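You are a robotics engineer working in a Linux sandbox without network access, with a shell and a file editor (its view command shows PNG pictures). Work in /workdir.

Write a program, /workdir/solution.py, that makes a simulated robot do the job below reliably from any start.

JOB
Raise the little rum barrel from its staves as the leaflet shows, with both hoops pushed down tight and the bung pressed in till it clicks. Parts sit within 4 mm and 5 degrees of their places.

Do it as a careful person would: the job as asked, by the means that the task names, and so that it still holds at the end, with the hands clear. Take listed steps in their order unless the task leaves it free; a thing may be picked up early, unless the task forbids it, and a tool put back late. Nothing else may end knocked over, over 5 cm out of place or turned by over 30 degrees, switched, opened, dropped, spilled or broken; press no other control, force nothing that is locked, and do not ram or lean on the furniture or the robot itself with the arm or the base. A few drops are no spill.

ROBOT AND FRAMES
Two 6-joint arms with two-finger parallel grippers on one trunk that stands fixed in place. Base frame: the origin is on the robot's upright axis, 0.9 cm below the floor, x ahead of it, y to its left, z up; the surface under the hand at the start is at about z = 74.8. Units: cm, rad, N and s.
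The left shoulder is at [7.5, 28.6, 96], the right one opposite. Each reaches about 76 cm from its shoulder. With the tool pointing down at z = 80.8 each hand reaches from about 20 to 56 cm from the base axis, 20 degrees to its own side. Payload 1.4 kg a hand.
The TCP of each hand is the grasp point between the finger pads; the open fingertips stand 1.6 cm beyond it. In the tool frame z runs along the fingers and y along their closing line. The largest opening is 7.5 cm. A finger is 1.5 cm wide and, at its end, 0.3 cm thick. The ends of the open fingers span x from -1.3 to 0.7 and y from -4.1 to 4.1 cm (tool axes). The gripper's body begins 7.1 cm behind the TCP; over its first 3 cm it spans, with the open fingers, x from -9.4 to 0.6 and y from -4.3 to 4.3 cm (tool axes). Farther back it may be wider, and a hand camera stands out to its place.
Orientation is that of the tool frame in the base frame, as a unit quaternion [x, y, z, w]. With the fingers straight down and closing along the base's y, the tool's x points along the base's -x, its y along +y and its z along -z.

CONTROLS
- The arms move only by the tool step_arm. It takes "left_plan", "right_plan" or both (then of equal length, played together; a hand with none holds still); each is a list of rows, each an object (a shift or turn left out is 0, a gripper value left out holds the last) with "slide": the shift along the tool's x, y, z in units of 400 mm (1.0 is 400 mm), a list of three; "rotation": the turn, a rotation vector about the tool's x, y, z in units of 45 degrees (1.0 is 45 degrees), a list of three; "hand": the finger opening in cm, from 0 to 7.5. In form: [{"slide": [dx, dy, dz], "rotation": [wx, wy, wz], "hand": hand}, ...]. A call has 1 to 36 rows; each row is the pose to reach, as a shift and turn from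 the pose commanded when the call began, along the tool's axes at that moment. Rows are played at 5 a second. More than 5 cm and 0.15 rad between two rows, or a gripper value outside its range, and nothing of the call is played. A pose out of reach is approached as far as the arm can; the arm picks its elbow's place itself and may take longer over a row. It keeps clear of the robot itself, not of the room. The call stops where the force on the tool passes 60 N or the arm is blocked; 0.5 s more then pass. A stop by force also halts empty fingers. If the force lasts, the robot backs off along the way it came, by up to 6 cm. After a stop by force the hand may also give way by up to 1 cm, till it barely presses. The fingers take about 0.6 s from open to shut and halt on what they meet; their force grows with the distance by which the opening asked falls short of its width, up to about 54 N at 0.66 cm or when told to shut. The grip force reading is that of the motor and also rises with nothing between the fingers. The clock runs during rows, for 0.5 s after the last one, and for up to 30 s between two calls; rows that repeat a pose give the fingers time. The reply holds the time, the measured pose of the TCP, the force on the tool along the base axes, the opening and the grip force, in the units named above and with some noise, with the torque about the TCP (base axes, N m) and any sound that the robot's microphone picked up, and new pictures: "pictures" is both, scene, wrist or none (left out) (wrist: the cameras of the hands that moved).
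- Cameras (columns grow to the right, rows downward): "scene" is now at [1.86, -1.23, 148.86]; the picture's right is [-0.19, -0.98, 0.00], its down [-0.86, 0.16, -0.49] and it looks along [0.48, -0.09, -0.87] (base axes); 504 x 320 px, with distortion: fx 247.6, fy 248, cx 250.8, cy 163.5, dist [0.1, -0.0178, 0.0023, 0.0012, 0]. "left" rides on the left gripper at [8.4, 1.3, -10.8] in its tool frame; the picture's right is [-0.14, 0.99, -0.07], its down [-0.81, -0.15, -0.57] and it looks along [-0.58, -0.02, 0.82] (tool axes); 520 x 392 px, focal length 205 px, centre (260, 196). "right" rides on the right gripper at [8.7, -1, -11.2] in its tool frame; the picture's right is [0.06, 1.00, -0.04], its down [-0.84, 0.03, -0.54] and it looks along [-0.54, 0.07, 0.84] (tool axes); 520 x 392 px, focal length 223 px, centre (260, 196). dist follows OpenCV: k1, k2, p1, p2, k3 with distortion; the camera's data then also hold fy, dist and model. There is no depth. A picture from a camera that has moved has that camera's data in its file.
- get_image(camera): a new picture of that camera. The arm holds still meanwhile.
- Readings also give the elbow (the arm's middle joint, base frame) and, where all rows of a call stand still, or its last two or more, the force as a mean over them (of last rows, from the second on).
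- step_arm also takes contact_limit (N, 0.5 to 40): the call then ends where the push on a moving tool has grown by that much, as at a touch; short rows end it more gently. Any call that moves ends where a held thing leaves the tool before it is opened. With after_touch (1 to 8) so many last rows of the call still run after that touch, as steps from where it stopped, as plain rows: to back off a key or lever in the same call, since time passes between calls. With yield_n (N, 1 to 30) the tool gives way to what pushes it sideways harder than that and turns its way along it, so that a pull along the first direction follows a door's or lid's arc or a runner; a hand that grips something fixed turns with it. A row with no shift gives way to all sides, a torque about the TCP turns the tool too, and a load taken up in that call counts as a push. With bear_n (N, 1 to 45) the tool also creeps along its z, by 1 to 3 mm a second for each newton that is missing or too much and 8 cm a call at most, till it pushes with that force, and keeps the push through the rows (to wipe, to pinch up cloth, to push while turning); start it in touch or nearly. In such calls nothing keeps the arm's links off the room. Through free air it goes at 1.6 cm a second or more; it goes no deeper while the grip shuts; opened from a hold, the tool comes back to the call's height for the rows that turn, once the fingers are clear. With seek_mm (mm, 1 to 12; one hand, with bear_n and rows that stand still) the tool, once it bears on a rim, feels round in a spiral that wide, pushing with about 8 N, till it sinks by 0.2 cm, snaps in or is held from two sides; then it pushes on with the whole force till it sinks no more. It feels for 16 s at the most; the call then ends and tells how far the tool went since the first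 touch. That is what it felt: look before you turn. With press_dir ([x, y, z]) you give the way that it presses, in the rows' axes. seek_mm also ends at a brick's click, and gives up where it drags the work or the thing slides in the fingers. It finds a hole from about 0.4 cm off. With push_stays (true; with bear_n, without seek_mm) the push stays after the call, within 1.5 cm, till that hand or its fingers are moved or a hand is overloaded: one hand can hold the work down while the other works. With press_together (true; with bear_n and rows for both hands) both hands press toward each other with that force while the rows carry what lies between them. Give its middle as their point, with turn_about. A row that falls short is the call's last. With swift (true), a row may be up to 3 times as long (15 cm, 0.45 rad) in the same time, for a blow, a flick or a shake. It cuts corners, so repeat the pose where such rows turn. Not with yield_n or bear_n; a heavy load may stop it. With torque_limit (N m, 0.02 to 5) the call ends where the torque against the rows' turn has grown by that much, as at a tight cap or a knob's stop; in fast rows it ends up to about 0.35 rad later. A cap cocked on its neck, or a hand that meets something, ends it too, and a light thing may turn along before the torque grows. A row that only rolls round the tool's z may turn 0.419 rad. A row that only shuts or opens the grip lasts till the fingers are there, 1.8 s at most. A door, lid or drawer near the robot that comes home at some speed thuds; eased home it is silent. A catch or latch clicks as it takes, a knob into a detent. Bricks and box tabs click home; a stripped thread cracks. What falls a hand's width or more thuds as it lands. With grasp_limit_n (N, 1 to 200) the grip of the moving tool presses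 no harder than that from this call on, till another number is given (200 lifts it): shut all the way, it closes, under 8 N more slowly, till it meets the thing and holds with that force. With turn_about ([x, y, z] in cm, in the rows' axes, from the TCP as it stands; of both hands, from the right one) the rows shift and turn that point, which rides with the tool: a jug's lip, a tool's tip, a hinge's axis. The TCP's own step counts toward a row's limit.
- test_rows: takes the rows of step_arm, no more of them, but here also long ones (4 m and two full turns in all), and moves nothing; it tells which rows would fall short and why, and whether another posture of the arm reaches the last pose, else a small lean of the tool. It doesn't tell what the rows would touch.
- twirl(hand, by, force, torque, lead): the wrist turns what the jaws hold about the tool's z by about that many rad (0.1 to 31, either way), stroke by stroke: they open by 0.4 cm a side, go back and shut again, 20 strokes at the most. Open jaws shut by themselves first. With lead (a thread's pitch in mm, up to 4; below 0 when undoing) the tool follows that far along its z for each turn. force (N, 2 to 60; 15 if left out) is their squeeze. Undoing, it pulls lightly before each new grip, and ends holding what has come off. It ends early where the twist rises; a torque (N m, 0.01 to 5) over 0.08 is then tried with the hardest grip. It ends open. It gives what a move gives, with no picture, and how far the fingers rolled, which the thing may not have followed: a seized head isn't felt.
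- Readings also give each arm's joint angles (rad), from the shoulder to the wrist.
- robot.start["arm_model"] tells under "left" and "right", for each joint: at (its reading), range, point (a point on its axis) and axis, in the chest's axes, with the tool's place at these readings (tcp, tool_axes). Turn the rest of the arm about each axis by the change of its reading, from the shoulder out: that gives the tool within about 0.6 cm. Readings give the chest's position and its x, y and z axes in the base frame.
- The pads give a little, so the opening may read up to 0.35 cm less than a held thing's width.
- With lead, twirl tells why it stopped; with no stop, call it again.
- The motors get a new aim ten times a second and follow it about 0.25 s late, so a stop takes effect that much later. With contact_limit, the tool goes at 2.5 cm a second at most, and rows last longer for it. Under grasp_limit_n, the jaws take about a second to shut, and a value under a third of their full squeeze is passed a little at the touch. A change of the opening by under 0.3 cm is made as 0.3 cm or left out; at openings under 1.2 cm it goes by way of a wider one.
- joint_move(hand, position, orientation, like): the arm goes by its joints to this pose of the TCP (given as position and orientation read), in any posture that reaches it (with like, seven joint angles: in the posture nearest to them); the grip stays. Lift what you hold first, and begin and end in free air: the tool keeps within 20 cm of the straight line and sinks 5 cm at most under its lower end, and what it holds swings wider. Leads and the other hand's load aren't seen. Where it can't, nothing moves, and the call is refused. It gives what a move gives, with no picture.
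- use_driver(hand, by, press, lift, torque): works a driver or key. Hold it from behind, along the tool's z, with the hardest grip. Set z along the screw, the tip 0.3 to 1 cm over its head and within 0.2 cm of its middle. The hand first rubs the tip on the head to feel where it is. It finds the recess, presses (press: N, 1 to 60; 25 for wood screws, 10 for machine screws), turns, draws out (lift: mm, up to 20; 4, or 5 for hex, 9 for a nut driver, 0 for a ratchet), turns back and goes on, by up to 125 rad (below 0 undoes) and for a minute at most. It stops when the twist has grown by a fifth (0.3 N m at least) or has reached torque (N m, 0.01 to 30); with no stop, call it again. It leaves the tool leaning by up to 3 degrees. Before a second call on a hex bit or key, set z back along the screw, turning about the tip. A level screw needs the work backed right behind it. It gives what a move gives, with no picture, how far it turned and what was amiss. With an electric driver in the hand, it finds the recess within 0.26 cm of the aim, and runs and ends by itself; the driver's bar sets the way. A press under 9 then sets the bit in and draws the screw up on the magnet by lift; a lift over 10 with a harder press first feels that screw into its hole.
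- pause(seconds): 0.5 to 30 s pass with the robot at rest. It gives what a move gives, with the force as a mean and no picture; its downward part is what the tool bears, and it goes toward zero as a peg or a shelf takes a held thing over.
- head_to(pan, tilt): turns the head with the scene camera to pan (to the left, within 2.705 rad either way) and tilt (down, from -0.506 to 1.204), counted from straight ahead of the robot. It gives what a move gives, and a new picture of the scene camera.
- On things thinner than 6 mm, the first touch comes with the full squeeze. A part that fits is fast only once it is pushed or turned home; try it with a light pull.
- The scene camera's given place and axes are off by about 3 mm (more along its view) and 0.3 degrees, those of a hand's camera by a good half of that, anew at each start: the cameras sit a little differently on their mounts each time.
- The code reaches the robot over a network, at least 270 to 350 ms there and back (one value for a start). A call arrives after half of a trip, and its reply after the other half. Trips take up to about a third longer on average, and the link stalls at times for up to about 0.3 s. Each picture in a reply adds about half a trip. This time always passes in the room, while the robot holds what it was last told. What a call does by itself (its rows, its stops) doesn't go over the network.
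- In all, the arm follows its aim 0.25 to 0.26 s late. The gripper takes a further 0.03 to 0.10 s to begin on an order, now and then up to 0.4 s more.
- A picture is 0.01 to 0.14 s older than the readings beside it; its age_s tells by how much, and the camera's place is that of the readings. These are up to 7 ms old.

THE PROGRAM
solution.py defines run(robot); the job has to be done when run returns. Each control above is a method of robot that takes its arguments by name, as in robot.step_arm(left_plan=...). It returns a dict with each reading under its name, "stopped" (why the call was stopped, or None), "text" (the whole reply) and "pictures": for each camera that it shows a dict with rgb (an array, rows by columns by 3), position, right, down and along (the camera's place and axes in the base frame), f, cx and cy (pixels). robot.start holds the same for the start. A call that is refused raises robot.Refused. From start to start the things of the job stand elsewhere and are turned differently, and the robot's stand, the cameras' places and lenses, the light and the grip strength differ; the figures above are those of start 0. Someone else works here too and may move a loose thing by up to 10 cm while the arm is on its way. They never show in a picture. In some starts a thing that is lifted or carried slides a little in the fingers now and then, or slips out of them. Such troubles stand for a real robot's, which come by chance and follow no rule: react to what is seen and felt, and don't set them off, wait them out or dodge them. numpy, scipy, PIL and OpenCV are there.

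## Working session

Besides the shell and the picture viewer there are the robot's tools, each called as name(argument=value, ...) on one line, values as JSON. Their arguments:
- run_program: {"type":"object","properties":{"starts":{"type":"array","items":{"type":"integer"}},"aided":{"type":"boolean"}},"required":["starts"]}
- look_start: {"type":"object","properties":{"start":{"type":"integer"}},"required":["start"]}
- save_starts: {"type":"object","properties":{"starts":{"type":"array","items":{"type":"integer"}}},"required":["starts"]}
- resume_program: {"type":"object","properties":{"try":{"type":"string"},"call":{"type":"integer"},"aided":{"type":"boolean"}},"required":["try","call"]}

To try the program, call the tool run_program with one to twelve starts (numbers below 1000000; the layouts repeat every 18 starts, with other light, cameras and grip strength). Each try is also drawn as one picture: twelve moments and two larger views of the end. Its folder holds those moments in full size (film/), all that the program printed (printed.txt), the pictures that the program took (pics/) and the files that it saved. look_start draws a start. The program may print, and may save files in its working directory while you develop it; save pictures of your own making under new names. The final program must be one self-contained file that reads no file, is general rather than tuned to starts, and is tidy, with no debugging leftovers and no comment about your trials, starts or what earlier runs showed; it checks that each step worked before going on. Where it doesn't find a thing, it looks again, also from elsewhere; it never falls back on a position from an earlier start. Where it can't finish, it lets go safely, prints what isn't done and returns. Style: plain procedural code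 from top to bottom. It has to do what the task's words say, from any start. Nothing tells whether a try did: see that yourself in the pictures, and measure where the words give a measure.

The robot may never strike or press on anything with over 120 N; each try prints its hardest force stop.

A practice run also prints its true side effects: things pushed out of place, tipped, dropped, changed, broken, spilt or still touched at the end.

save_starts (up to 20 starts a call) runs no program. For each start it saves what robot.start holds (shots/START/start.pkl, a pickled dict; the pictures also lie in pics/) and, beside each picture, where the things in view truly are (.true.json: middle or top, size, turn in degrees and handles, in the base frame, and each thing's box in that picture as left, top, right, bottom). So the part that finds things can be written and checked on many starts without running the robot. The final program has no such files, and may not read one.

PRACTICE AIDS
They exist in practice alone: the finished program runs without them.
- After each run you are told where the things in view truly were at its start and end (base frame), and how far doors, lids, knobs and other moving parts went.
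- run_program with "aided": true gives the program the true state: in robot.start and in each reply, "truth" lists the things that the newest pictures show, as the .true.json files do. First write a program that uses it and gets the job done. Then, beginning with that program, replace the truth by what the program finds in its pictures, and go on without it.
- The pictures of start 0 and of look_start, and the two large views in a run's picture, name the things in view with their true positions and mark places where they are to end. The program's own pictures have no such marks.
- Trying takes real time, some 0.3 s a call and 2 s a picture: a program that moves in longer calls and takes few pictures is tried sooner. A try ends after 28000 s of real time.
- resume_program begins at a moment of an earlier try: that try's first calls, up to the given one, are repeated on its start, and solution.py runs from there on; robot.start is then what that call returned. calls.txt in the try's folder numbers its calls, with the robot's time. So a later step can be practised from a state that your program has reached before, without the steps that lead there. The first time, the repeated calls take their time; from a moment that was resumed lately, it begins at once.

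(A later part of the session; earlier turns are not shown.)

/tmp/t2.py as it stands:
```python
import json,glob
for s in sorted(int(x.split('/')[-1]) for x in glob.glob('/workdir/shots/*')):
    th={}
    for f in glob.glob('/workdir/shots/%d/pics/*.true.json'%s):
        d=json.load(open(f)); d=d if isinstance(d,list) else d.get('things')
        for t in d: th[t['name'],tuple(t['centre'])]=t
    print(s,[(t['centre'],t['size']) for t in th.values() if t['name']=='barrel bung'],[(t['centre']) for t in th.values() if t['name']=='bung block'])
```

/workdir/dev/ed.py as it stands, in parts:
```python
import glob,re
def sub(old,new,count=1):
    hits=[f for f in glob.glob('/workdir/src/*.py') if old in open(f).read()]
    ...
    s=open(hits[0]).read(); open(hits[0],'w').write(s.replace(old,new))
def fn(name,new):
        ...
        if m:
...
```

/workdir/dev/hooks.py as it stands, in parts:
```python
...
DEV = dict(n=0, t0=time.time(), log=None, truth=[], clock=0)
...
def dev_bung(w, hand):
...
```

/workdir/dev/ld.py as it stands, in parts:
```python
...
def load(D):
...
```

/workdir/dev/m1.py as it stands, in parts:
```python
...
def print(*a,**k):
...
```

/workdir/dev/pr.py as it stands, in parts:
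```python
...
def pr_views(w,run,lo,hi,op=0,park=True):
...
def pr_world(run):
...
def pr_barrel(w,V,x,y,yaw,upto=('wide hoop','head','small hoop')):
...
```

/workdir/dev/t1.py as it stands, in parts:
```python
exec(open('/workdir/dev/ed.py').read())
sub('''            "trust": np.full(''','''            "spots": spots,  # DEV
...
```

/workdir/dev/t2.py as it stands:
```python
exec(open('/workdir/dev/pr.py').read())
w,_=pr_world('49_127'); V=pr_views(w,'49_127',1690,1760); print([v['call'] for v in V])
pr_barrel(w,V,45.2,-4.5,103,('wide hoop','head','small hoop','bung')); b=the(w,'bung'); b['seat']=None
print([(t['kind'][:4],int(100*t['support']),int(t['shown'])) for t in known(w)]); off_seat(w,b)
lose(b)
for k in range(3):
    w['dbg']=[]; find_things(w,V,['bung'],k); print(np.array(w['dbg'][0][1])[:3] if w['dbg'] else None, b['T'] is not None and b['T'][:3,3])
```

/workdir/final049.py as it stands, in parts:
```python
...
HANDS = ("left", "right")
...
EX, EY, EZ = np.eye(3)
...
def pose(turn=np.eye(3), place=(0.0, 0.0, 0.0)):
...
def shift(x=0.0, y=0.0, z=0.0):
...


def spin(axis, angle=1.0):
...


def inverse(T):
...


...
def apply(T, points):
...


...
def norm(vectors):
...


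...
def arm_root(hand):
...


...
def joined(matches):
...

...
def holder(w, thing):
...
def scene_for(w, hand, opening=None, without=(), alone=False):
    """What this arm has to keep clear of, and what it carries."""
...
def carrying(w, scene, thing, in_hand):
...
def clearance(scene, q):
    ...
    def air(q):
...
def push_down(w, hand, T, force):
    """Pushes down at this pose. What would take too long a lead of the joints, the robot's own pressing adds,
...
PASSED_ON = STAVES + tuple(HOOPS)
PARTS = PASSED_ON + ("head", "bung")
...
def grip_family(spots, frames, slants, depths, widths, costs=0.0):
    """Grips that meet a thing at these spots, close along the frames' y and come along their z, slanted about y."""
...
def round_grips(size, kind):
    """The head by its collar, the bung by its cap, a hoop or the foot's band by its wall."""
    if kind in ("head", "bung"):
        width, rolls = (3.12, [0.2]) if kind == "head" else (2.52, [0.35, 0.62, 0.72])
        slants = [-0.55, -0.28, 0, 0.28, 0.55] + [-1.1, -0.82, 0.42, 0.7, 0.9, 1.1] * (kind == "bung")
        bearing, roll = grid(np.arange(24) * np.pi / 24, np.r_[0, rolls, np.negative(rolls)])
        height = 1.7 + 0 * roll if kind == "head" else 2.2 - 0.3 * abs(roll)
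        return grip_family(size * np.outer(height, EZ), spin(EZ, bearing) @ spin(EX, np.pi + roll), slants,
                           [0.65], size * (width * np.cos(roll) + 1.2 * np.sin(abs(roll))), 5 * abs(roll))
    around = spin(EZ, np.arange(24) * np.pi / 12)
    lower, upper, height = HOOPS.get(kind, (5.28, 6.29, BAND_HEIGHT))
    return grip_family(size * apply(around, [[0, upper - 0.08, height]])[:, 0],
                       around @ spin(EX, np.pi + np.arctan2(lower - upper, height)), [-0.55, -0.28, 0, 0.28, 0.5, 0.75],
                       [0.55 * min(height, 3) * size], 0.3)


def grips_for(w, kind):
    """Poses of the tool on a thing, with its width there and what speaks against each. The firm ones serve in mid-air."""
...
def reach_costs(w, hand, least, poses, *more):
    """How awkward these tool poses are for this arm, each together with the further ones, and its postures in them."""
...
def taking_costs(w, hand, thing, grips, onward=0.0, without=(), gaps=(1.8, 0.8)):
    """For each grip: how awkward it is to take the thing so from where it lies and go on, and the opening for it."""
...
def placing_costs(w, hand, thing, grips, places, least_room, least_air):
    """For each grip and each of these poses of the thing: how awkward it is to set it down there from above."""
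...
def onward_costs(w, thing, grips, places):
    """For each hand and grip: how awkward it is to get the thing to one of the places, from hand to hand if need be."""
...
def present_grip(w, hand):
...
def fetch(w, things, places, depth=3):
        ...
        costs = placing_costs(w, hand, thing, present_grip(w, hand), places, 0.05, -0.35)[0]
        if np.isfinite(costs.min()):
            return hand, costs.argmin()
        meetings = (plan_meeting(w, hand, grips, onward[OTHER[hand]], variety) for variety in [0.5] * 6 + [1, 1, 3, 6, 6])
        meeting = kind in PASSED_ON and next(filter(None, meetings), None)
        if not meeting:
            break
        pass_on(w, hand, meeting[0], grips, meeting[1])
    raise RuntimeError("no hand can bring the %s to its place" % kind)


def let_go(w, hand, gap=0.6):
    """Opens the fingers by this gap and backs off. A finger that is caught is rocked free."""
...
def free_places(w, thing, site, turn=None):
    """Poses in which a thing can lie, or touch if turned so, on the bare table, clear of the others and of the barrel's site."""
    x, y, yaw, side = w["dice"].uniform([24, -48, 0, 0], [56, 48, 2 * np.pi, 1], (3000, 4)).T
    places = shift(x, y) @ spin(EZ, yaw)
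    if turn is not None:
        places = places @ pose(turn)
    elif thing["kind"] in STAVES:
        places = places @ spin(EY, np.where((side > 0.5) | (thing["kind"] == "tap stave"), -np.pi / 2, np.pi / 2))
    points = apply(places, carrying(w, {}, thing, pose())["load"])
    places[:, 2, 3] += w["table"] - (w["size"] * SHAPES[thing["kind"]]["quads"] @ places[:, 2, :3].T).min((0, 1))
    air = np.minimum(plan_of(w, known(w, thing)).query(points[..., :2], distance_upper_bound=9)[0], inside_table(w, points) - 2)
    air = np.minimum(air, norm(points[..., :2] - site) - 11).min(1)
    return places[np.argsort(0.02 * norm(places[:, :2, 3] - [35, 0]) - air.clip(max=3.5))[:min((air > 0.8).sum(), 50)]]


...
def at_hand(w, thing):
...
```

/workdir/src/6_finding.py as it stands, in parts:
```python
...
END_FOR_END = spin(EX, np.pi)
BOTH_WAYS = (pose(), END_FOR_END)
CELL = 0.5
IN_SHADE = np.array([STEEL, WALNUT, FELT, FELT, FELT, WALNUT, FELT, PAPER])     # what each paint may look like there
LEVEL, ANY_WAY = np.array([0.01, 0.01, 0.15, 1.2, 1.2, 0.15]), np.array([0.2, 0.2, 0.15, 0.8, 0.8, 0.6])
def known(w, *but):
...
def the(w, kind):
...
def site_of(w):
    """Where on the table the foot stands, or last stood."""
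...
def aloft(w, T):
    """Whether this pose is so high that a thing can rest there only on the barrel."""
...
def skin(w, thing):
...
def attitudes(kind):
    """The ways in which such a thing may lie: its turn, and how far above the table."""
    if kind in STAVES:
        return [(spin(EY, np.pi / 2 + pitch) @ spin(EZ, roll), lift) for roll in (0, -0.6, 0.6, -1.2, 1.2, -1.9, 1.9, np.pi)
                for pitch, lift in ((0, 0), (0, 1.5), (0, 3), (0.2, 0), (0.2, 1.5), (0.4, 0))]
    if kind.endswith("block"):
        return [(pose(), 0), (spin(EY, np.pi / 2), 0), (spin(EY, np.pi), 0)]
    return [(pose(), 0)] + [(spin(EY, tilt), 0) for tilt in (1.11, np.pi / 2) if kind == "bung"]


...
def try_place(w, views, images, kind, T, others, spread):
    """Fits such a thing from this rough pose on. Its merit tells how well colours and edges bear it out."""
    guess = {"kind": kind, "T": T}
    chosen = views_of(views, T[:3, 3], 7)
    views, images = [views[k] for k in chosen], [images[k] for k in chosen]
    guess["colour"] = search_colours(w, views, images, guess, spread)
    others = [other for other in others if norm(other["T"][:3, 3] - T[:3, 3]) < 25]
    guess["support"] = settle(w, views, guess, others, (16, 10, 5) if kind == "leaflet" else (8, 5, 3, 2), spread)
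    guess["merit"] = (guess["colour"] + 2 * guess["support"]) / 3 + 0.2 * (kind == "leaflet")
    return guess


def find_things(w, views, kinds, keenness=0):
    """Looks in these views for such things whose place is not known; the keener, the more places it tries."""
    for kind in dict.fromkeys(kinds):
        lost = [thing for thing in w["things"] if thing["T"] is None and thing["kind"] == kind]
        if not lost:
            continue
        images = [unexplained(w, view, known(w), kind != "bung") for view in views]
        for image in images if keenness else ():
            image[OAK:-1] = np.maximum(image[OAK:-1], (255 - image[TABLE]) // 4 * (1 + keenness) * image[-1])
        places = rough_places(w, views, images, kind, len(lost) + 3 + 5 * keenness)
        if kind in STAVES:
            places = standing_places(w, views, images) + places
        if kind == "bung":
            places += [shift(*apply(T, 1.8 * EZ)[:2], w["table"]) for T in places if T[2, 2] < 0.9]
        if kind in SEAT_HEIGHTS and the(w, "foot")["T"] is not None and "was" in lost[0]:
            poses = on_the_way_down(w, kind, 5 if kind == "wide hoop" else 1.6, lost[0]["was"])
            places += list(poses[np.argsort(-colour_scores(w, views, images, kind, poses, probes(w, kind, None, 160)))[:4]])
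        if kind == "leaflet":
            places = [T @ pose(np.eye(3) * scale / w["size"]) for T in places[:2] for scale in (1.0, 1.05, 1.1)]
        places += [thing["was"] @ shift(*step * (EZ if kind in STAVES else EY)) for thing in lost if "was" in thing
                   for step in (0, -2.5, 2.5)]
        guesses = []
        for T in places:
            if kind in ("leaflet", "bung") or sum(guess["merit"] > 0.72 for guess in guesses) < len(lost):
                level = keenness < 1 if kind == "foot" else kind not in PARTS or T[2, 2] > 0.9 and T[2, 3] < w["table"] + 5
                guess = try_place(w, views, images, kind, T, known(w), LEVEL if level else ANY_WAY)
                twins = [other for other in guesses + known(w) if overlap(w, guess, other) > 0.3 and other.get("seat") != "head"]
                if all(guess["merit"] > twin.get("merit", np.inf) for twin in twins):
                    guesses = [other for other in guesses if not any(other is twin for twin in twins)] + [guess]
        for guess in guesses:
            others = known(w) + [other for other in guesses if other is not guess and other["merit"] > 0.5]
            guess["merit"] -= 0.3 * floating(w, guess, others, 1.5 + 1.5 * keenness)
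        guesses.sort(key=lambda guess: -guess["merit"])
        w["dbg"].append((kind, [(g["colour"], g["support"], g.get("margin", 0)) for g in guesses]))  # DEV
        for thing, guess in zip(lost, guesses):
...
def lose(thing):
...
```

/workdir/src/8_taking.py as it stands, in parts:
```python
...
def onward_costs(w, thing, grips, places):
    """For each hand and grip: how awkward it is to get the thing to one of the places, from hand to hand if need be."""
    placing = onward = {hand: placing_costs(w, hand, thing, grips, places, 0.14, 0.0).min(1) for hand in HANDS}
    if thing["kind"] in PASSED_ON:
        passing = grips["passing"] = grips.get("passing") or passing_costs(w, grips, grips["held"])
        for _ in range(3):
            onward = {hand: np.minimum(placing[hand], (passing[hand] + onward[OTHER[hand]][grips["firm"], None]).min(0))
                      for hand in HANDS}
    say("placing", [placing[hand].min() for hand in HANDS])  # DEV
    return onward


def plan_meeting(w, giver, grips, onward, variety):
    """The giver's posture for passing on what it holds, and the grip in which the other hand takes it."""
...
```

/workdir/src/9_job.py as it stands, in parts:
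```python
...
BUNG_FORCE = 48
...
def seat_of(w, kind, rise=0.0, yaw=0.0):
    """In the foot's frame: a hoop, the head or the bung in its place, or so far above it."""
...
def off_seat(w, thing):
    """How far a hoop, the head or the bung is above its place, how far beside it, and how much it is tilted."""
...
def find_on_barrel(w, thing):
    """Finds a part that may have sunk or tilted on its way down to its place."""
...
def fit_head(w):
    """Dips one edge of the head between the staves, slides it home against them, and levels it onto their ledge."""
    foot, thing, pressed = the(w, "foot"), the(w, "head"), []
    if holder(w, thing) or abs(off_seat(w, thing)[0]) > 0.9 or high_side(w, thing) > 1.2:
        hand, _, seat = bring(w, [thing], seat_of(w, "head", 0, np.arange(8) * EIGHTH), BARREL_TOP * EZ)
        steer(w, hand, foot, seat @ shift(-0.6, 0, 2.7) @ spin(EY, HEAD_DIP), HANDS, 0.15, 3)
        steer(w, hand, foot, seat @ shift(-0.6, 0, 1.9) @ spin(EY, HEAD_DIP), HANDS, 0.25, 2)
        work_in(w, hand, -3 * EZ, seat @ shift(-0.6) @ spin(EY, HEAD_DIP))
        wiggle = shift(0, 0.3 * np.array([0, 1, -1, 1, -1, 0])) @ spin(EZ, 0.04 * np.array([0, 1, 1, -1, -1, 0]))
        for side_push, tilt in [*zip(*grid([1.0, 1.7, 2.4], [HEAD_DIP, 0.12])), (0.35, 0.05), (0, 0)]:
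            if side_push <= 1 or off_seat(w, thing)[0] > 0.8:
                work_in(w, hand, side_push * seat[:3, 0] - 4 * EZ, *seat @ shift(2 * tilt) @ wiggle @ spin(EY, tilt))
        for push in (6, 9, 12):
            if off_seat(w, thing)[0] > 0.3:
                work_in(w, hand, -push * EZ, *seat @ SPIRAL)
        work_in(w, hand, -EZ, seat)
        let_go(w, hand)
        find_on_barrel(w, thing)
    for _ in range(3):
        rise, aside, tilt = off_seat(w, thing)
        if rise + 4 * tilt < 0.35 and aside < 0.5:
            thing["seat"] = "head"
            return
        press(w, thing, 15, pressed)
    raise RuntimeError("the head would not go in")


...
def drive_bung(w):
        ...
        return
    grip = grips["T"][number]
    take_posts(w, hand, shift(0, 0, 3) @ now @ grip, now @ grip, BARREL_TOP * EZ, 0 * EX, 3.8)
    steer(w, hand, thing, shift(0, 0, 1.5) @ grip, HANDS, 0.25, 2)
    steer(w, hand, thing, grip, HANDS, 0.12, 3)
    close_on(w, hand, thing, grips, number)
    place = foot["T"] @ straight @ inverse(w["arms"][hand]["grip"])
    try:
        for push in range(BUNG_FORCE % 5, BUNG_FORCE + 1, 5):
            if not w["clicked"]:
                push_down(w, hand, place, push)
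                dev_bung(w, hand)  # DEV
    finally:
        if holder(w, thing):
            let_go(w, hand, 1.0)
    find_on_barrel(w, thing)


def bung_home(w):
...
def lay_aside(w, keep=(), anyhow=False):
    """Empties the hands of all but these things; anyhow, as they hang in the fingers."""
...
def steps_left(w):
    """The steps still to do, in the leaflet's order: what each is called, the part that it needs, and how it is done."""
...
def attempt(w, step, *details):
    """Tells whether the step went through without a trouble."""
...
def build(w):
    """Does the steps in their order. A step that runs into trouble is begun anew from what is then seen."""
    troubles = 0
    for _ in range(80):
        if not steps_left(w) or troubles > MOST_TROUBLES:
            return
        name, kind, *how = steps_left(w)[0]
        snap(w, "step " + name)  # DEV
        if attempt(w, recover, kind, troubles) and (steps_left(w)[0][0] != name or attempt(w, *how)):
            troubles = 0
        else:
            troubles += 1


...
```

```bash
cd /workdir && cat > /tmp/e2.py <<'EOF'
exec(open('/workdir/dev/ed.py').read())
sub('''            if side_push <= 1 or off_seat(w, thing)[0] > 0.8:
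''','''            if side_push <= 1 or off_seat(w, thing)[0] > 0.8:      # harder only while its other edge rests on the staves' tops
''')
# F
sub('''    try:
        for push in range(BUNG_FORCE % 5, BUNG_FORCE + 1, 5):
            if not w["clicked"]:
                push_down(w, hand, place, push)
                dev_bung(w, hand)  # DEV
    finally:
        if holder(w, thing):
            let_go(w, hand, 1.0)
    find_on_barrel(w, thing)
''','''    for push in range(BUNG_FORCE % 5, BUNG_FORCE + 1, 5):
        if w["clicked"] or not attempt(w, push_down, hand, place, push):
            break
        dev_bung(w, hand)  # DEV
    if not holder(w, thing):
        raise RuntimeError("the bung got out of the grip")
    let_go(w, hand, 1.0)
    find_on_barrel(w, thing)
''')
# G
sub('''        if attempt(w, recover, kind, troubles) and (steps_left(w)[0][0] != name or attempt(w, *how)):
            troubles = 0
        else:
            troubles += 1
''','''        done = attempt(w, recover, kind, troubles) and steps_left(w)[0][0] == name and attempt(w, *how)
        troubles = 0 if done else troubles + 1
''')
# A
sub('''for tilt in (1.11, np.pi / 2) if kind == "bung"]''','''for tilt in (1.11, np.pi / 2, np.pi) if kind == "bung"]''')
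sub('''            places += [shift(*apply(T, 1.8 * EZ)[:2], w["table"]) for T in places if T[2, 2] < 0.9]
''','''            places = [T for T in places if abs(T[2, 2]) < 0.9] + [shift(*apply(T, 1.8 * EZ)[:2], w["table"]) @ way
                                                                  for T in places for way in (pose(), UPENDED)]
''')
sub('''BOTH_WAYS = (pose(), END_FOR_END)
''','''BOTH_WAYS = (pose(), END_FOR_END)
UPENDED = shift(0, 0, 2.82) @ END_FOR_END      # the bung on its cap
''')
sub('''                level = keenness < 1 if kind == "foot" else kind not in PARTS or T[2, 2] > 0.9 and T[2, 3] < w["table"] + 5
                guess = try_place(w, views, images, kind, T, known(w), LEVEL if level else ANY_WAY)
''','''                level = keenness < 1 if kind == "foot" else kind not in PARTS or abs(T[2, 2]) > 0.9 and T[2, 3] < w["table"] + 5
                spread = LEVEL if level else ANY_WAY / 4 if kind == "bung" and aloft(w, T) else ANY_WAY
                guess = try_place(w, views, images, kind, T, known(w), spread)
''')
sub('''        return grip_family(size * np.outer(height, EZ), spin(EZ, bearing) @ spin(EX, np.pi + roll), slants,
                           [0.65], size * (width * np.cos(roll) + 1.2 * np.sin(abs(roll))), 5 * abs(roll))
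''','''        from_top = grip_family(size * np.outer(height, EZ), spin(EZ, bearing) @ spin(EX, np.pi + roll), slants,
                               [0.65], size * (width * np.cos(roll) + 1.2 * np.sin(abs(roll))), 5 * abs(roll))
        past_plug = grip_family(np.tile(1.75 * size * EZ, (24, 1)), spin(EZ, bearing[roll == 0]),
                                [-1.1, -0.82, -0.55, 0.55, 0.82, 1.1], [0.65], size * width)
        return joined([from_top] + [past_plug] * (kind == "bung"))
''')
sub('''    points = apply(places, carrying(w, {}, thing, pose())["load"])
''','''    elif thing["kind"] == "bung":
        places = places @ spin(EY, np.pi / 2 * (side > 0.4))
    points = apply(places, carrying(w, {}, thing, pose())["load"])
''')
sub('''    raise RuntimeError("no hand can bring the %s to its place" % kind)''','''    if kind not in PASSED_ON and aloft(w, places[0]):
        lay_aside(w)
    raise RuntimeError("no hand can bring the %s to its place" % kind)''')
EOF
python /tmp/e2.py; cat dev/ld.py; python dev/t2.py
```

```text
import glob,pickle,sys,time,types
for _f in sorted(glob.glob('/workdir/src/*.py'))+['/workdir/dev/hooks.py']: exec(compile(open(_f).read(),_f,'exec'))
np.set_printoptions(precision=2,suppress=True,linewidth=170)
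def load(D):
    st,log=pickle.load(open(f'/workdir/runs/{D}/log.pkl','rb'))
    w=new_world(types.SimpleNamespace(start=st)); views=[]; th={}
    for l in log:
        note_readings(w,l['r'])
        if l['r'].get('pictures'):
            views.append(new_view(w,l['h'],l['r']['pictures'][l['h']]))
            for t in l['r']['truth']: th[t['name'],tuple(t['centre'])]=t
    return w,views,list(th.values())
SS=[0,1,2,5,8,9,11,12,13,14,16,17]
def overlay(w,view,things,sc=3,crop=None,reach=2):
    im=cv2.resize(view['rgb'][...,::-1],None,fx=sc,fy=sc,interpolation=cv2.INTER_CUBIC); F=faces_in_view(w,view,things)
    for t in things:
        m=edge_matches(w,view,F,t,reach)
        if m:
            ok=(m['quality']*(abs(m['offset'])<1)).max(1)>.15
            for p,o in zip(m['spots'],ok): cv2.circle(im,tuple(np.round(((p+.5)*sc-.5)*4).astype(int)),4,(0,255,0) if o else (255,0,255),-1,cv2.LINE_8,2)
    if crop is not None:
        c=pixels(view,apply(inverse(view['T']),crop[0]))*sc; im=cv2.getRectSubPix(im,crop[1],tuple(np.round(c)+.5))
    return im
def sheet(ims,cols,name='/workdir/pics/m.png'):
    h=max(i.shape[0] for i in ims);w_=max(i.shape[1] for i in ims)
    M=np.zeros((h*((len(ims)+cols-1)//cols),w_*cols,3),np.uint8)
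    for k,i in enumerate(ims): M[h*(k//cols):h*(k//cols)+i.shape[0],w_*(k%cols):w_*(k%cols)+i.shape[1]]=i
    cv2.imwrite(name,M)
KIND={'barrel foot':'foot','barrel head':'head','barrel bung':'bung'}
def from_truth(w,t):
    k=KIND.get(t['name'],t['name']); c=np.array(t['centre']); y=np.radians(t['yaw']); s=w['size']
    if k=='leaflet': return []
    if k.endswith('stave'):
        return [dict(kind=k,T=shift(*c)@spin(EZ,y+np.pi/2+f)@spin(EY,np.pi/2)@spin(EZ,r)@shift(0.6*s-(1.75*s if k[0]=='t' else 0))) for f in (0,np.pi) for r in ([0] if k[0]=='o' else [np.pi])]
    if k in ('foot','head','bung','wide hoop','small hoop'): c[2]=t['foot_top_z'][0]
    return [dict(kind=k,T=shift(*c)@spin(EZ,y))]
def topview(w,sc=3.2,name=''):
    im=np.full((int(66*sc),int(120*sc),3),40,np.uint8); P=lambda p:np.round(np.stack([(60-p[...,1])*sc,(78-p[...,0])*sc],-1)*4).astype(np.int32)
    yy,xx=np.mgrid[:im.shape[0],:im.shape[1]]; im[inside_table(w,np.stack([78-yy/sc,60-xx/sc],-1))>0]=(150,120,90)
    col=[(0,0,0),(60,130,200),(20,30,60),(60,60,60),(30,60,110),(150,210,230),(30,30,30),(240,240,240),(0,255,255)]
    Q=[(q[:,2].mean(),q,p) for t in known(w) for q,p in zip(apply(t['T'],w['size']*SHAPES[t['kind']]['quads']),SHAPES[t['kind']]['paint'])]
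    for _,q,p in sorted(Q,key=lambda a:a[0]): cv2.fillConvexPoly(im,P(q),col[p],cv2.LINE_AA,2)
    cv2.rectangle(im,P(np.array([30,12])),P(np.array([45,-12])),(0,255,0),1,8,2); cv2.putText(im,name,(3,16),0,.6,(0,255,255)); return im
[1694, 1697, 1700, 1703, 1706, 1710, 1713, 1718, 1721, 1724, 1727, 1730, 1733, 1736, 1741, 1744, 1747, 1750, 1753, 1756, 1759]
[('foot', 83, 1144), ('leaf', 0, 0), ('stav', 6, 1491), ('stav', 89, 717), ('head', 80, 150), ('oak ', 55, 230), ('oak ', 40, 298), ('oak ', 51, 178), ('oak ', 47, 148), ('oak ', 62, 157), ('oak ', 77, 200), ('oak ', 81, 205), ('tap ', 84, 182), ('bung', 93, 283), ('wide', 85, 388), ('smal', 79, 582), ('bung', 64, 137)]
0   off seat bung 0.09 [ 0.03 -0.1 ] [-0.14 -0.17] 0.65
[[0.22 0.62 0.  ]
 [0.47 0.23 0.  ]
 [0.25 0.23 0.  ]] False
[[0.23 0.62 0.  ]
 [0.48 0.38 0.  ]
 [0.42 0.39 0.  ]] False
[[0.24 0.62 0.  ]
 [0.51 0.38 0.  ]
 [0.52 0.37 0.  ]] False
```

```bash
cd /workdir && python - <<'EOF'
exec(open('/workdir/dev/ed.py').read())
sub('known(w), kind != "bung") for view in views]','known(w), kind != "bung" or keenness == 1) for view in views]')
EOF
python dev/t2.py; cat > dev/t3.py <<'EOF'
exec(open('/workdir/dev/pr.py').read())
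w,_=pr_world('49_126'); V=pr_views(w,'49_126',1474,1524); print([v['call'] for v in V])
print([(t['kind'],t['T'][:3,3]) for t in known(w) if 'bung' in t['kind'] or 'block' in t['kind']])
EOF
python dev/t3.py
```

```text
[1694, 1697, 1700, 1703, 1706, 1710, 1713, 1718, 1721, 1724, 1727, 1730, 1733, 1736, 1741, 1744, 1747, 1750, 1753, 1756, 1759]
[('foot', 83, 1144), ('leaf', 0, 0), ('stav', 6, 1491), ('stav', 89, 717), ('head', 80, 150), ('oak ', 55, 230), ('oak ', 40, 298), ('oak ', 51, 178), ('oak ', 47, 148), ('oak ', 62, 157), ('oak ', 77, 200), ('oak ', 81, 205), ('tap ', 84, 182), ('bung', 93, 283), ('wide', 85, 388), ('smal', 79, 582), ('bung', 64, 137)]
0   off seat bung 0.09 [ 0.03 -0.1 ] [-0.14 -0.17] 0.65
[[0.22 0.62 0.  ]
 [0.47 0.23 0.  ]
 [0.25 0.23 0.  ]] False
[[0.34 0.62 0.  ]
 [0.41 0.37 0.  ]
 [0.42 0.37 0.  ]] False
[[0.26 0.62 0.  ]
 [0.54 0.39 0.  ]
 [0.52 0.37 0.  ]] [45.17 -4.66 92.86]
[1474, 1477, 1480, 1483, 1486, 1489, 1492, 1497, 1500, 1504, 1507, 1510, 1513, 1516, 1519, 1522]
[('stave block', array([ 48.52, -31.03,  76.95])), ('stave block', array([48.91,  5.04, 77.01])), ('bung block', array([ 30.18, -34.16,  76.42])), ('bung', array([ 26.49, -43.89,  75.25]))]
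run 040: slide_foot, trim, berth, etc
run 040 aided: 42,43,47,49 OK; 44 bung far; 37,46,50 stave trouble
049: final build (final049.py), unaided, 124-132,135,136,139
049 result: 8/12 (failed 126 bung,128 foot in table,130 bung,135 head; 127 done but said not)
```

```bash
cd /workdir && cat > dev/t3.py <<'EOF'
exec(open('/workdir/dev/pr.py').read())
def barrel_from(w,V):
    best=[]
    f=the(w,'foot')
    for t in w['things']:
        if t['kind'] in PARTS and t['T'] is not None: lose(t)
    lose(f)
    for k in range(3): find_things(w,V,['foot'],k)
    x,y=f['T'][:2,3]
    [t for t in w['things'] if t['kind']=='oak stave'][0]['kind']='tap stave'
    for yaw in range(0,360,15):
        w2=copy.deepcopy(w); V2=[dict(v) for v in V[::2]]; pr_barrel(w2,V2,x,y,yaw); best.append((sum(t['support'] for t in known(w2)),yaw))
    print(x,y,sorted(best)[-3:]); pr_barrel(w,V,x,y,max(best)[1])
for run,lo,hi in (('49_126',1474,1524),):
    w,_=pr_world(run); V=pr_views(w,run,lo,hi)
    barrel_from(w,V); print([(t['kind'][:4],int(100*t['support']),int(t['shown'])) for t in known(w)])
    pickle.dump((w,V),open('/tmp/b%s.pkl'%run,'wb'))
EOF
time python dev/t3.py; cat > dev/t4.py <<'EOF'
exec(open('/workdir/dev/pr.py').read())
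w,V=pickle.load(open('/tmp/b49_126.pkl','rb')); b=the(w,'bung')
_tp=try_place
def try_place(*a):
    g=_tp(*a); G.append(g); return g
for k in range(3):
    G=[]; find_things(w,V,['bung'],k)
    for g in sorted(G,key=lambda g:-g['merit'])[:4]+sorted([g for g in G if aloft(w,g['T'])],key=lambda g:-g['merit'])[:1]: print(k,np.array([g['merit'],g['colour'],g['support']]),g['T'][:3,3],g['T'][2,2].round(2))
    if b['T'] is not None: print('found',b['T'][:3,3]); b['T']=None
EOF
python dev/t4.py
```

```text
39.5566818674117 -10.076947960335815 [(np.float64(10.75130711097592), 330), (np.float64(10.757395982753552), 15), (np.float64(10.767314090089403), 150)]
[('foot', 80, 829), ('leaf', 0, 0), ('stav', 83, 704), ('stav', 86, 571), ('head', 71, 206), ('tap ', 55, 165), ('oak ', 52, 127), ('oak ', 51, 131), ('oak ', 48, 178), ('oak ', 51, 204), ('oak ', 63, 199), ('oak ', 76, 160), ('oak ', 62, 158), ('bung', 93, 413), ('wide', 82, 354), ('smal', 71, 520)]
0 [0.84 0.77 0.88] [ 20.05 -42.89  78.04] -1.0
0 [0.75 0.51 0.86] [ 20.05 -42.91  74.17] 1.0
0 [0.29 0.46 0.2 ] [ 42.43 -71.5   77.98] -1.0
0 [0.27 0.43 0.18] [ 37.14 -70.5   78.01] -1.0
0 [0.22 0.18 0.25] [39.25 -9.72 93.75] 0.95
found [ 20.05 -42.89  78.04]
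1 [0.82 0.69 0.88] [ 20.06 -42.88  78.03] -1.0
1 [0.74 0.49 0.86] [ 20.06 -42.93  74.2 ] 1.0
1 [0.74 0.5  0.85] [ 20.05 -42.92  74.21] 1.0
1 [0.74 0.5  0.85] [ 20.06 -42.92  74.19] 1.0
1 [0.25 0.3  0.23] [39.54 -9.99 94.86] 1.0
found [ 20.06 -42.88  78.03]
2 [0.8  0.64 0.88] [ 20.06 -42.87  78.04] -1.0
2 [0.75 0.56 0.85] [ 20.05 -42.91  74.17] 1.0
2 [0.74 0.53 0.85] [ 20.05 -42.93  74.2 ] 1.0
2 [0.74 0.52 0.85] [ 20.04 -42.91  74.2 ] 1.0
2 [0.28 0.34 0.25] [ 39.37 -10.5   95.56] 1.0
found [ 20.06 -42.87  78.04]
real	0m13.584s
user	0m13.426s
sys	0m0.156s
```

```bash
cd /workdir && python - <<'EOF'
exec(open('/workdir/dev/ed.py').read())
sub('''    guess["merit"] = (guess["colour"] + 2 * guess["support"]) / 3 + 0.2 * (kind == "leaflet")
''','''    guess["merit"] = (guess["colour"] + 2 * guess["support"]) / 3 + 0.2 * (kind == "leaflet")
    if kind == "bung":      # its cap looks alike either way up, and little of it shows in the head
        guess["merit"] += 0.1 if aloft(w, T) else 0.05 - 0.1 * min(abs(skin(w, guess)[:, 2].min() - w["table"]), 1)
''')
EOF
ls -d runs/04[3-9]_start* | wc -l; ls runs/048_start113 | head -20; ls shots | tr '\n' ' '
cat > dev/t5.py <<'EOF'
exec(open('/workdir/dev/pr.py').read())
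_tp=try_place; G=[]
def try_place(*a):
    g=_tp(*a)
    if g['kind']=='bung': G.append(g)
    return g
for run in sys.argv[1:]:
    G.clear()
    if os.path.exists('/tmp/pr%s.pkl'%run): os.remove('/tmp/pr%s.pkl'%run)
    w,V=pr_world(run); os.remove('/tmp/pr%s.pkl'%run); b=the(w,'bung')
    best=lambda f:max([(g['merit'],g['colour'],g['support'],skin(w,g)[:,2].min()-w['table']) for g in G if f(g['T'][2,2])],default=(0,))
    print(run,len(known(w)),b['T'] is not None and b['T'][2,2].round(2),'up',np.array(best(lambda z:z>.9)),'down',np.array(best(lambda z:z<-.9)),'lying',np.array(best(lambda z:abs(z)<.9)),flush=True)
EOF
(OMP_NUM_THREADS=1 python dev/t5.py $(ls -d runs/048_start* | sed 's/runs.0//;s/start//') > /tmp/a.txt 2>&1 &  OMP_NUM_THREADS=1 python dev/t5.py $(ls -d runs/044_start* | sed 's/runs.0//;s/start//') > /tmp/b.txt 2>&1; wait); cat /tmp/a.txt /tmp/b.txt
```

```text
58
calls.txt
film
film.png
log.txt
looks
moves.pkl
pics
printed.txt
snap1049.pkl
snap1124.pkl
snap116.pkl
snap1173.pkl
snap1248.pkl
snap139.pkl
snap147.pkl
snap190.pkl
snap206.pkl
snap225.pkl
snap247.pkl
snap268.pkl
0 1 10 11 12 126 127 128 13 130 135 14 140 141 142 143 144 145 146 147 148 149 15 150 151 152 153 154 155 156 157 16 17 18 2 20 21 22 23 3 31 32 34 4 5 6 7 8 9 48_109 17 1.0 up [0.94 0.82 0.92 0.04] down [0.6  0.65 0.62 0.85] lying [0]
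48_110 17 1.0 up [0.93 0.75 0.97 0.14] down [0.58 0.68 0.6  0.97] lying [0]
48_111 17 1.0 up [ 0.91  0.79  0.91 -0.11] down [0.67 0.77 0.64 0.67] lying [ 0.45  0.61  0.37 -0.48]
48_112 17 1.0 up [ 0.9   0.68  0.95 -0.01] down [0.64 0.66 0.67 0.74] lying [0.53 0.59 0.43 0.06]
48_113 17 1.0 up [0.91 0.81 0.92 0.2 ] down [0.52 0.58 0.56 0.95] lying [0]
48_114 17 1.0 up [0.92 0.83 0.9  0.02] down [0.6  0.7  0.59 0.76] lying [ 0.59  0.59  0.53 -0.12]
48_115 17 1.0 up [ 0.96  0.84  0.95 -0.06] down [0.6  0.65 0.62 0.75] lying [0]
48_116 17 1.0 up [0.87 0.65 0.91 0.03] down [0.65 0.7  0.65 0.69] lying [0]
48_119 17 1.0 up [0.95 0.81 0.95 0.01] down [0.59 0.61 0.63 0.82] lying [0]
48_120 17 1.0 up [ 0.83  0.51  0.94 -0.11] down [0.68 0.69 0.69 0.64] lying [0]
48_122 17 1.0 up [0.92 0.75 0.94 0.04] down [0.63 0.72 0.65 0.85] lying [0.48 0.62 0.46 0.8 ]
48_123 17 1.0 up [0.81 0.58 0.85 0.05] down [0.53 0.65 0.52 0.79] lying [0]
44_72 17 1.0 up [0.91 0.76 0.94 0.19] down [0.5  0.48 0.53 0.67] lying [0]
44_74 17 1.0 up [0.96 0.84 0.95 0.03] down [0.59 0.63 0.61 0.81] lying [0]
44_76 17 1.0 up [ 0.94  0.83  0.94 -0.14] down [0.71 0.76 0.69 0.56] lying [0]
44_78 17 1.0 up [0.93 0.82 0.91 0.01] down [0.58 0.65 0.57 0.7 ] lying [0]
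44_79 17 1.0 up [ 0.94  0.83  0.95 -0.18] down [0.58 0.54 0.61 0.59] lying [ 0.16  0.5   0.39 -0.13]
44_80 17 1.0 up [ 0.89  0.71  0.92 -0.13] down [0.62 0.63 0.62 0.58] lying [ 0.56  0.63  0.49 -0.2 ]
44_82 17 1.0 up [ 0.89  0.64  0.95 -0.01] down [0.65 0.67 0.7  0.88] lying [ 0.58  0.55  0.53 -0.08]
44_83 17 1.0 up [0.92 0.74 0.94 0.02] down [0.55 0.63 0.58 0.93] lying [0]
44_84 17 1.0 up [ 0.86  0.59  0.94 -0.1 ] down [0.66 0.68 0.66 0.6 ] lying [0]
44_85 17 1.0 up [ 0.92  0.72  0.96 -0.09] down [0.68 0.72 0.69 0.68] lying [ 0.13  0.63  0.3  -0.31]
44_86 17 1.0 up [0.92 0.83 0.91 0.16] down [0.59 0.65 0.62 0.91] lying [0]
44_89 17 1.0 up [0.9  0.72 0.93 0.08] down [0.59 0.57 0.65 0.87] lying [ 0.38  0.48  0.39 -0.92]
```

```bash
cd /workdir && cat > dev/t6.py <<'EOF'
exec(open('/workdir/dev/pr.py').read())
w,V=pickle.load(open('/tmp/b49_126.pkl','rb')); b=the(w,'bung'); find_things(w,V,['bung'])
say=lambda *a:0
g=grips_for(w,'bung'); seats=the(w,'foot')['T']@seat_of(w,"bung",1.0,np.arange(0,6.2,0.26))
def plan(places):
    on=onward_costs(w,b,g,places); o=[]
    for h in HANDS:
        c,op=taking_costs(w,h,b,g,on[h]); o.append((c.min(),h,c.argmin()))
    c,h,n=min(o)
    if np.isinf(c): return None
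    pc=placing_costs(w,h,b,{k:g[k][n:n+1] for k in('held','width','cost')},places,.05,-.35)[0]
    return c,h,n,places[pc.argmin()]
starts=[b['T']]+[shift(x,y,w['table'])@UPENDED for x,y in ((25,-20),(22,30),(40,40),(55,35),(60,-12),(28,5),(45,-50),(62,25))]
for T in starts:
    b['T']=T; t=time.time(); out=[]
    for k in range(4):
        p=plan(seats)
        if p: out.append('SEAT %.1f %s z %s'%(p[0],p[1],(p[3]@g['T'][p[2]])[:3,2])); break
        if not at_hand(w,b): out.append('not at hand'); break
        p=plan(free_places(w,b,site_of(w)))
        if not p: out.append('no place'); break
        out.append('%.1f %s z %.2f>%.2f at %s up %.1f;'%(p[0],p[1][0],(b['T']@g['T'][p[2]])[2,2],(p[3]@g['T'][p[2]])[2,2],p[3][:2,3].round(),p[3][2,2])); b['T']=p[3]
    print(T[:2,3],*out,'%d s'%(time.time()-t),flush=True)
EOF
python dev/t6.py
```

```text
[ 20.05 -42.89] no place 10 s
[ 25. -20.] no place 11 s
[22. 30.] no place 10 s
[40. 40.] no place 11 s
[55. 35.] no place 11 s
[ 60. -12.] no place 11 s
[28.  5.] no place 11 s
[ 45. -50.] no place 11 s
[62. 25.] no place 11 s
```

```bash
cd /workdir && cat > dev/t7.py <<'EOF'
exec(open('/workdir/dev/pr.py').read())
w,V=pickle.load(open('/tmp/b49_126.pkl','rb')); b=the(w,'bung'); find_things(w,V,['bung'])
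say=lambda *a:0
g=grips_for(w,'bung'); b['T']=shift(25,-20,w['table'])@UPENDED
P=free_places(w,b,site_of(w)); print(len(P),(P[:,2,2]<.5).sum())
on=onward_costs(w,b,g,P); n=len(g['cost']); k=np.arange(n-288,n)
for h in HANDS:
    c,op=taking_costs(w,h,b,g,0)
    print(h,'take',np.isfinite(c[k]).reshape(-1,6).sum(0),'others',np.isfinite(c[:-288]).sum(),'place',np.isfinite(on[h][k]).reshape(-1,6).sum(0))
    sc=scene_for(w,h,3.1,[b],alone=True); L=P[P[:,2,2]<.5]
    T=(L@g['held'][k,None]); r,q=reach_costs(w,h,.14,T.reshape(-1,4,4)); air=np.where(np.isfinite(r),clearance(sc,q),-9).reshape(48,6,-1)
    print(' air',air.max((0,2)),(air>0).sum((0,2)),(air>-9).sum((0,2)))
EOF
python dev/t7.py
```

```text
50 32
left take [0 0 0 0 0 0] others 0 place [3 3 0 0 1 5]
 air [ 0.47  0.42 -2.46 -2.97  0.03  0.59] [105  70   0   0   5  39] [290 216 126 102 108 141]
right take [0 0 7 4 0 0] others 0 place [3 3 0 0 0 0]
 air [ 0.47  0.42 -2.4  -2.97 -1.04 -0.02] [24 32  0  0  0  0] [221 266 284 121 145 166]
```

```bash
cd /workdir && cat > dev/t7.py <<'EOF'
exec(open('/workdir/dev/pr.py').read())
w,V=pickle.load(open('/tmp/b49_126.pkl','rb')); b=the(w,'bung'); find_things(w,V,['bung'])
say=lambda *a:0
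SL=[-1.1,-.95,-.85,-.75,-.65,.65,.75,.85,.95,1.1]; size=w['size']; print(SL)
g=grip_family(np.tile(1.75 * size * EZ, (24, 1)), spin(EZ, np.arange(24)*np.pi/24),SL, [0.65], size * 2.52)
P=free_places(w,b,site_of(w)); print(P[:,:2,3].round().tolist()[:12])
for x,y in ((20,-43),(25,-20),(22,30),(40,40),(55,35),(60,-12),(28,5),(45,-50),(62,25)):
  b['T']=shift(x,y,w['table'])@UPENDED
  print(x,y,*[np.isfinite(taking_costs(w,h,b,g,0)[0]).reshape(-1,len(SL)).sum(0) for h in HANDS])
for h in HANDS:
    print(h,'place',np.isfinite(placing_costs(w,h,b,g,P,.14,0).min(1)).reshape(-1,len(SL)).sum(0))
    sc=scene_for(w,h,3.1,[b],alone=True); L=P[P[:,2,2]<.5]
    T=(L@g['held'][:,None]); r,q=reach_costs(w,h,.14,T.reshape(-1,4,4)); air=np.where(np.isfinite(r),clearance(sc,q),-9).reshape(48,len(SL),-1)
    print(' air',air.max((0,2)),(air>0).any(2).sum(0))
EOF
python dev/t7.py
```

```text
[-1.1, -0.95, -0.85, -0.75, -0.65, 0.65, 0.75, 0.85, 0.95, 1.1]
[[31.0, 7.0], [33.0, 6.0], [33.0, 14.0], [33.0, 14.0], [34.0, 14.0], [35.0, 15.0], [37.0, 16.0], [39.0, 16.0], [35.0, 16.0], [41.0, 15.0], [39.0, 16.0], [32.0, 10.0]]
20 -43 [0 0 0 0 0 0 0 0 0 0] [0 0 0 0 9 0 0 0 0 0]
25 -20 [0 0 0 0 0 0 0 0 0 0] [0 0 0 0 1 0 0 0 0 0]
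22 30 [ 0  0  0  0 22  0  0  0  0  0] [0 0 0 0 0 0 0 0 0 0]
40 40 [ 0  0  0  0 19 25 20  0  0  0] [0 0 0 0 0 0 0 0 0 0]
55 35 [ 0  0  0  0 10 25 24  0  0  0] [0 0 0 0 0 0 0 0 0 0]
60 -12 [0 0 0 0 0 0 0 0 0 0] [0 0 0 0 1 5 3 0 0 0]
28 5 [ 0  0  0  0  4 11  8  0  0  0] [0 0 0 0 0 4 4 0 0 0]
45 -50 [0 0 0 0 0 0 0 0 0 0] [ 0  0  0  0 12 19 18  0  0  0]
62 25 [ 0  0  0  0  4 19 18  0  0  0] [0 0 0 0 0 0 0 0 0 0]
left place [5 3 3 3 0 0 0 1 5 5]
 air [ 0.47  0.44  0.42  0.05 -1.54 -1.87 -0.75  0.37  0.58  0.59] [5 5 5 3 0 0 0 3 5 5]
right place [5 3 3 3 0 0 0 0 0 0]
 air [ 0.47  0.44  0.42  0.05 -1.54 -2.21 -1.4  -0.73 -0.02 -0.02] [5 5 5 3 0 0 0 0 0 0]
```

```bash
cd /workdir && python - <<'EOF'
exec(open('/workdir/dev/ed.py').read())
sub('[-1.1, -0.82, -0.55, 0.55, 0.82, 1.1], [0.65], size * width)','[-0.65, -0.55, 0.62, 0.75], [0.65], size * width)')
sub('''        places = places @ spin(EY, np.pi / 2 * (side > 0.4))
''','''        places = places @ spin(EY, 1.82 * (side > 0.3))      # from this tilt it settles on its side
''')
EOF
timeout 550 python dev/t6.py
```

```text
[ 20.05 -42.89] no place 9 s
[ 25. -20.] no place 9 s
[22. 30.] no place 9 s
[40. 40.] 3.4 l z -0.81>-0.76 at [35. 19.] up -0.2; SEAT 5.5 right z [ 0.01  0.89 -0.45] 16 s
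[55. 35.] 3.3 l z -0.73>-0.84 at [38. 18.] up -0.2; SEAT 4.1 left z [ 0.21 -0.87 -0.45] 17 s
[ 60. -12.] no place 10 s
[28.  5.] no place 9 s
[ 45. -50.] no place 10 s
[62. 25.] 3.0 l z -0.81>-0.76 at [34. 16.] up -0.2; SEAT 5.8 right z [ 0.01  0.89 -0.45] 16 s
```

```bash
cd /workdir && python - <<'EOF'
exec(open('/workdir/dev/ed.py').read())
sub('''    places = shift(x, y) @ spin(EZ, yaw)
    if turn is not None:''','''    places, best = shift(x, y) @ spin(EZ, yaw), [35, 0]
    if turn is not None:''')
sub('''      # from this tilt it settles on its side
''','''      # from this tilt it settles on its side
        best = [40, np.clip(thing["T"][1, 3], -28, 28)]
''')
sub('norm(places[:, :2, 3] - [35, 0]) - air','norm(places[:, :2, 3] - best) - air')
EOF
sed -i "s/b\['T'\]=p\[3\]$/b['T']=p[3]@shift(0,0,2.47)@spin(EY,-0.25*(p[3][2,2]<0))@shift(0,0,-2.47); b['T'][2,3]+=w['table']-skin(w,b)[:,2].min()/" dev/t6.py; timeout 550 python dev/t6.py
```

```text
[ 20.05 -42.89] no place 11 s
[ 25. -20.] no place 13 s
[22. 30.] no place 8 s
[40. 40.] 3.3 l z -0.81>-0.76 at [39. 32.] up -0.2; SEAT 3.3 left z [ 0.37 -0.69 -0.62] 16 s
[55. 35.] 3.0 l z -0.81>-0.76 at [40. 24.] up -0.2; SEAT 3.3 left z [ 0.37 -0.69 -0.62] 17 s
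[ 60. -12.] no place 14 s
[28.  5.] no place 11 s
[ 45. -50.] 3.1 r z -0.81>-0.76 at [ 42. -41.] up -0.2; SEAT 8.2 right z [-0.11  0.88 -0.45] 20 s
[62. 25.] 3.0 l z -0.81>-0.76 at [38. 25.] up -0.2; SEAT 3.3 left z [ 0.37 -0.69 -0.62] 18 s
```

```bash
cd /workdir && python - <<'EOF'
exec(open('/workdir/dev/ed.py').read())
sub('[-0.65, -0.55, 0.62, 0.75], [0.65], size * width)','[-0.62, 0.66, 0.75], [0.65], size * width)')
sub('''    elif thing["kind"] == "bung":
        places = places @ spin(EY, 1.82 * (side > 0.3))      # from this tilt it settles on its side
        best = [40, np.clip(thing["T"][1, 3], -28, 28)]
''','''    elif thing["kind"] == "bung" and hand:      # from this tilt about the fingers' closing line it settles on its side
        places = places @ spin(EY, 1.82 * (side > 0.3)) @ spin(EZ, np.arctan2(*w["arms"][hand]["grip"][1, :2]) + np.pi * (side > 0.65))
        best = arm_root(hand)[:2] * [0, 0.8] + [40, 0]
''')
sub('''    places, best = shift(x, y) @ spin(EZ, yaw), [35, 0]
''','''    places, best, hand = shift(x, y) @ spin(EZ, yaw), [35, 0], holder(w, thing)
''')
sub('''    say("placing", [placing[hand].min() for hand in HANDS])  # DEV
    return onward
''','''    say("placing", [placing[hand].min() for hand in HANDS])  # DEV
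    if thing["kind"] == "bung":      # it can be laid down and taken anew
        return {hand: np.minimum(placing[hand], 20) for hand in HANDS}
    return onward
''')
EOF
cat > dev/t6.py <<'EOF'
exec(open('/workdir/dev/pr.py').read())
w,V=pickle.load(open('/tmp/b49_126.pkl','rb')); b=the(w,'bung'); find_things(w,V,['bung'])
say=lambda *a:0
g=grips_for(w,'bung'); seats=the(w,'foot')['T']@seat_of(w,"bung",1.0,np.arange(0,6.2,0.26))
on=onward_costs(w,b,g,seats)
starts=[b['T']]+[shift(x,y,w['table'])@UPENDED for x,y in ((25,-20),(22,30),(40,40),(55,35),(60,-12),(28,5),(45,-50),(62,25))]
for T in starts:
    b['T']=T; t=time.time(); out=[]
    for k in range(4):
        o=[]
        for h in HANDS:
            c,op=taking_costs(w,h,b,g,on[h]); o.append((c.min(),h,c.argmin()))
        c,h,n=min(o)
        if np.isinf(c): out.append('not at hand'); break
        if c<20: out.append('SEAT %.1f %s z %.2f'%(c,h,g['T'][n][2,2])); break
        a=w['arms'][h]; a.update(held=b,grip=inverse(g['T'][n]),width=g['width'][n])
        P=free_places(w,b,site_of(w)); pc=placing_costs(w,h,b,present_grip(w,h),P,.05,-.35)[0]; a['held']=None
        if np.isinf(pc.min()): out.append('no place'); break
        p=P[pc.argmin()]
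        out.append('%.1f %s z %.2f>%.2f at %s up %.1f n %d;'%(pc.min(),h[0],(b['T']@g['T'][n])[2,2],(p@g['T'][n])[2,2],p[:2,3].round(),p[2,2],np.isfinite(pc).sum()))
        b['T']=shift(*p[:3,3])@spin(EZ,np.arctan2(p[1,2],p[0,2]))@spin(EY,np.pi/2)@spin(EZ,1.); b['T'][2,3]+=w['table']-skin(w,b)[:,2].min()
    print(T[:2,3],*out,'%d s'%(time.time()-t),flush=True)
EOF
timeout 550 python dev/t6.py
```

```text
[ 20.05 -42.89] 0.2 r z -0.81>-0.76 at [ 54. -18.] up -0.2 n 4; not at hand 0 s
[ 25. -20.] 0.2 r z -0.81>-0.76 at [ 55. -23.] up -0.2 n 5; not at hand 0 s
[22. 30.] 0.3 l z -0.81>-0.76 at [41. 28.] up -0.2 n 11; SEAT 4.0 left z -0.45 0 s
[40. 40.] 0.2 l z -0.79>-0.79 at [37. 23.] up -0.2 n 7; SEAT 4.1 left z -0.45 0 s
[55. 35.] 0.2 l z -0.79>-0.79 at [40. 25.] up -0.2 n 9; SEAT 3.8 left z -0.45 0 s
[ 60. -12.] 0.3 r z -0.79>-0.79 at [ 28. -23.] up -0.2 n 2; SEAT 4.2 right z -0.45 0 s
[28.  5.] 0.2 l z -0.79>-0.79 at [42. 25.] up -0.2 n 14; SEAT 3.4 left z -0.62 0 s
[ 45. -50.] no place 0 s
[62. 25.] 0.2 l z -0.79>-0.79 at [38. 25.] up -0.2 n 7; SEAT 3.4 left z -0.62 0 s
```

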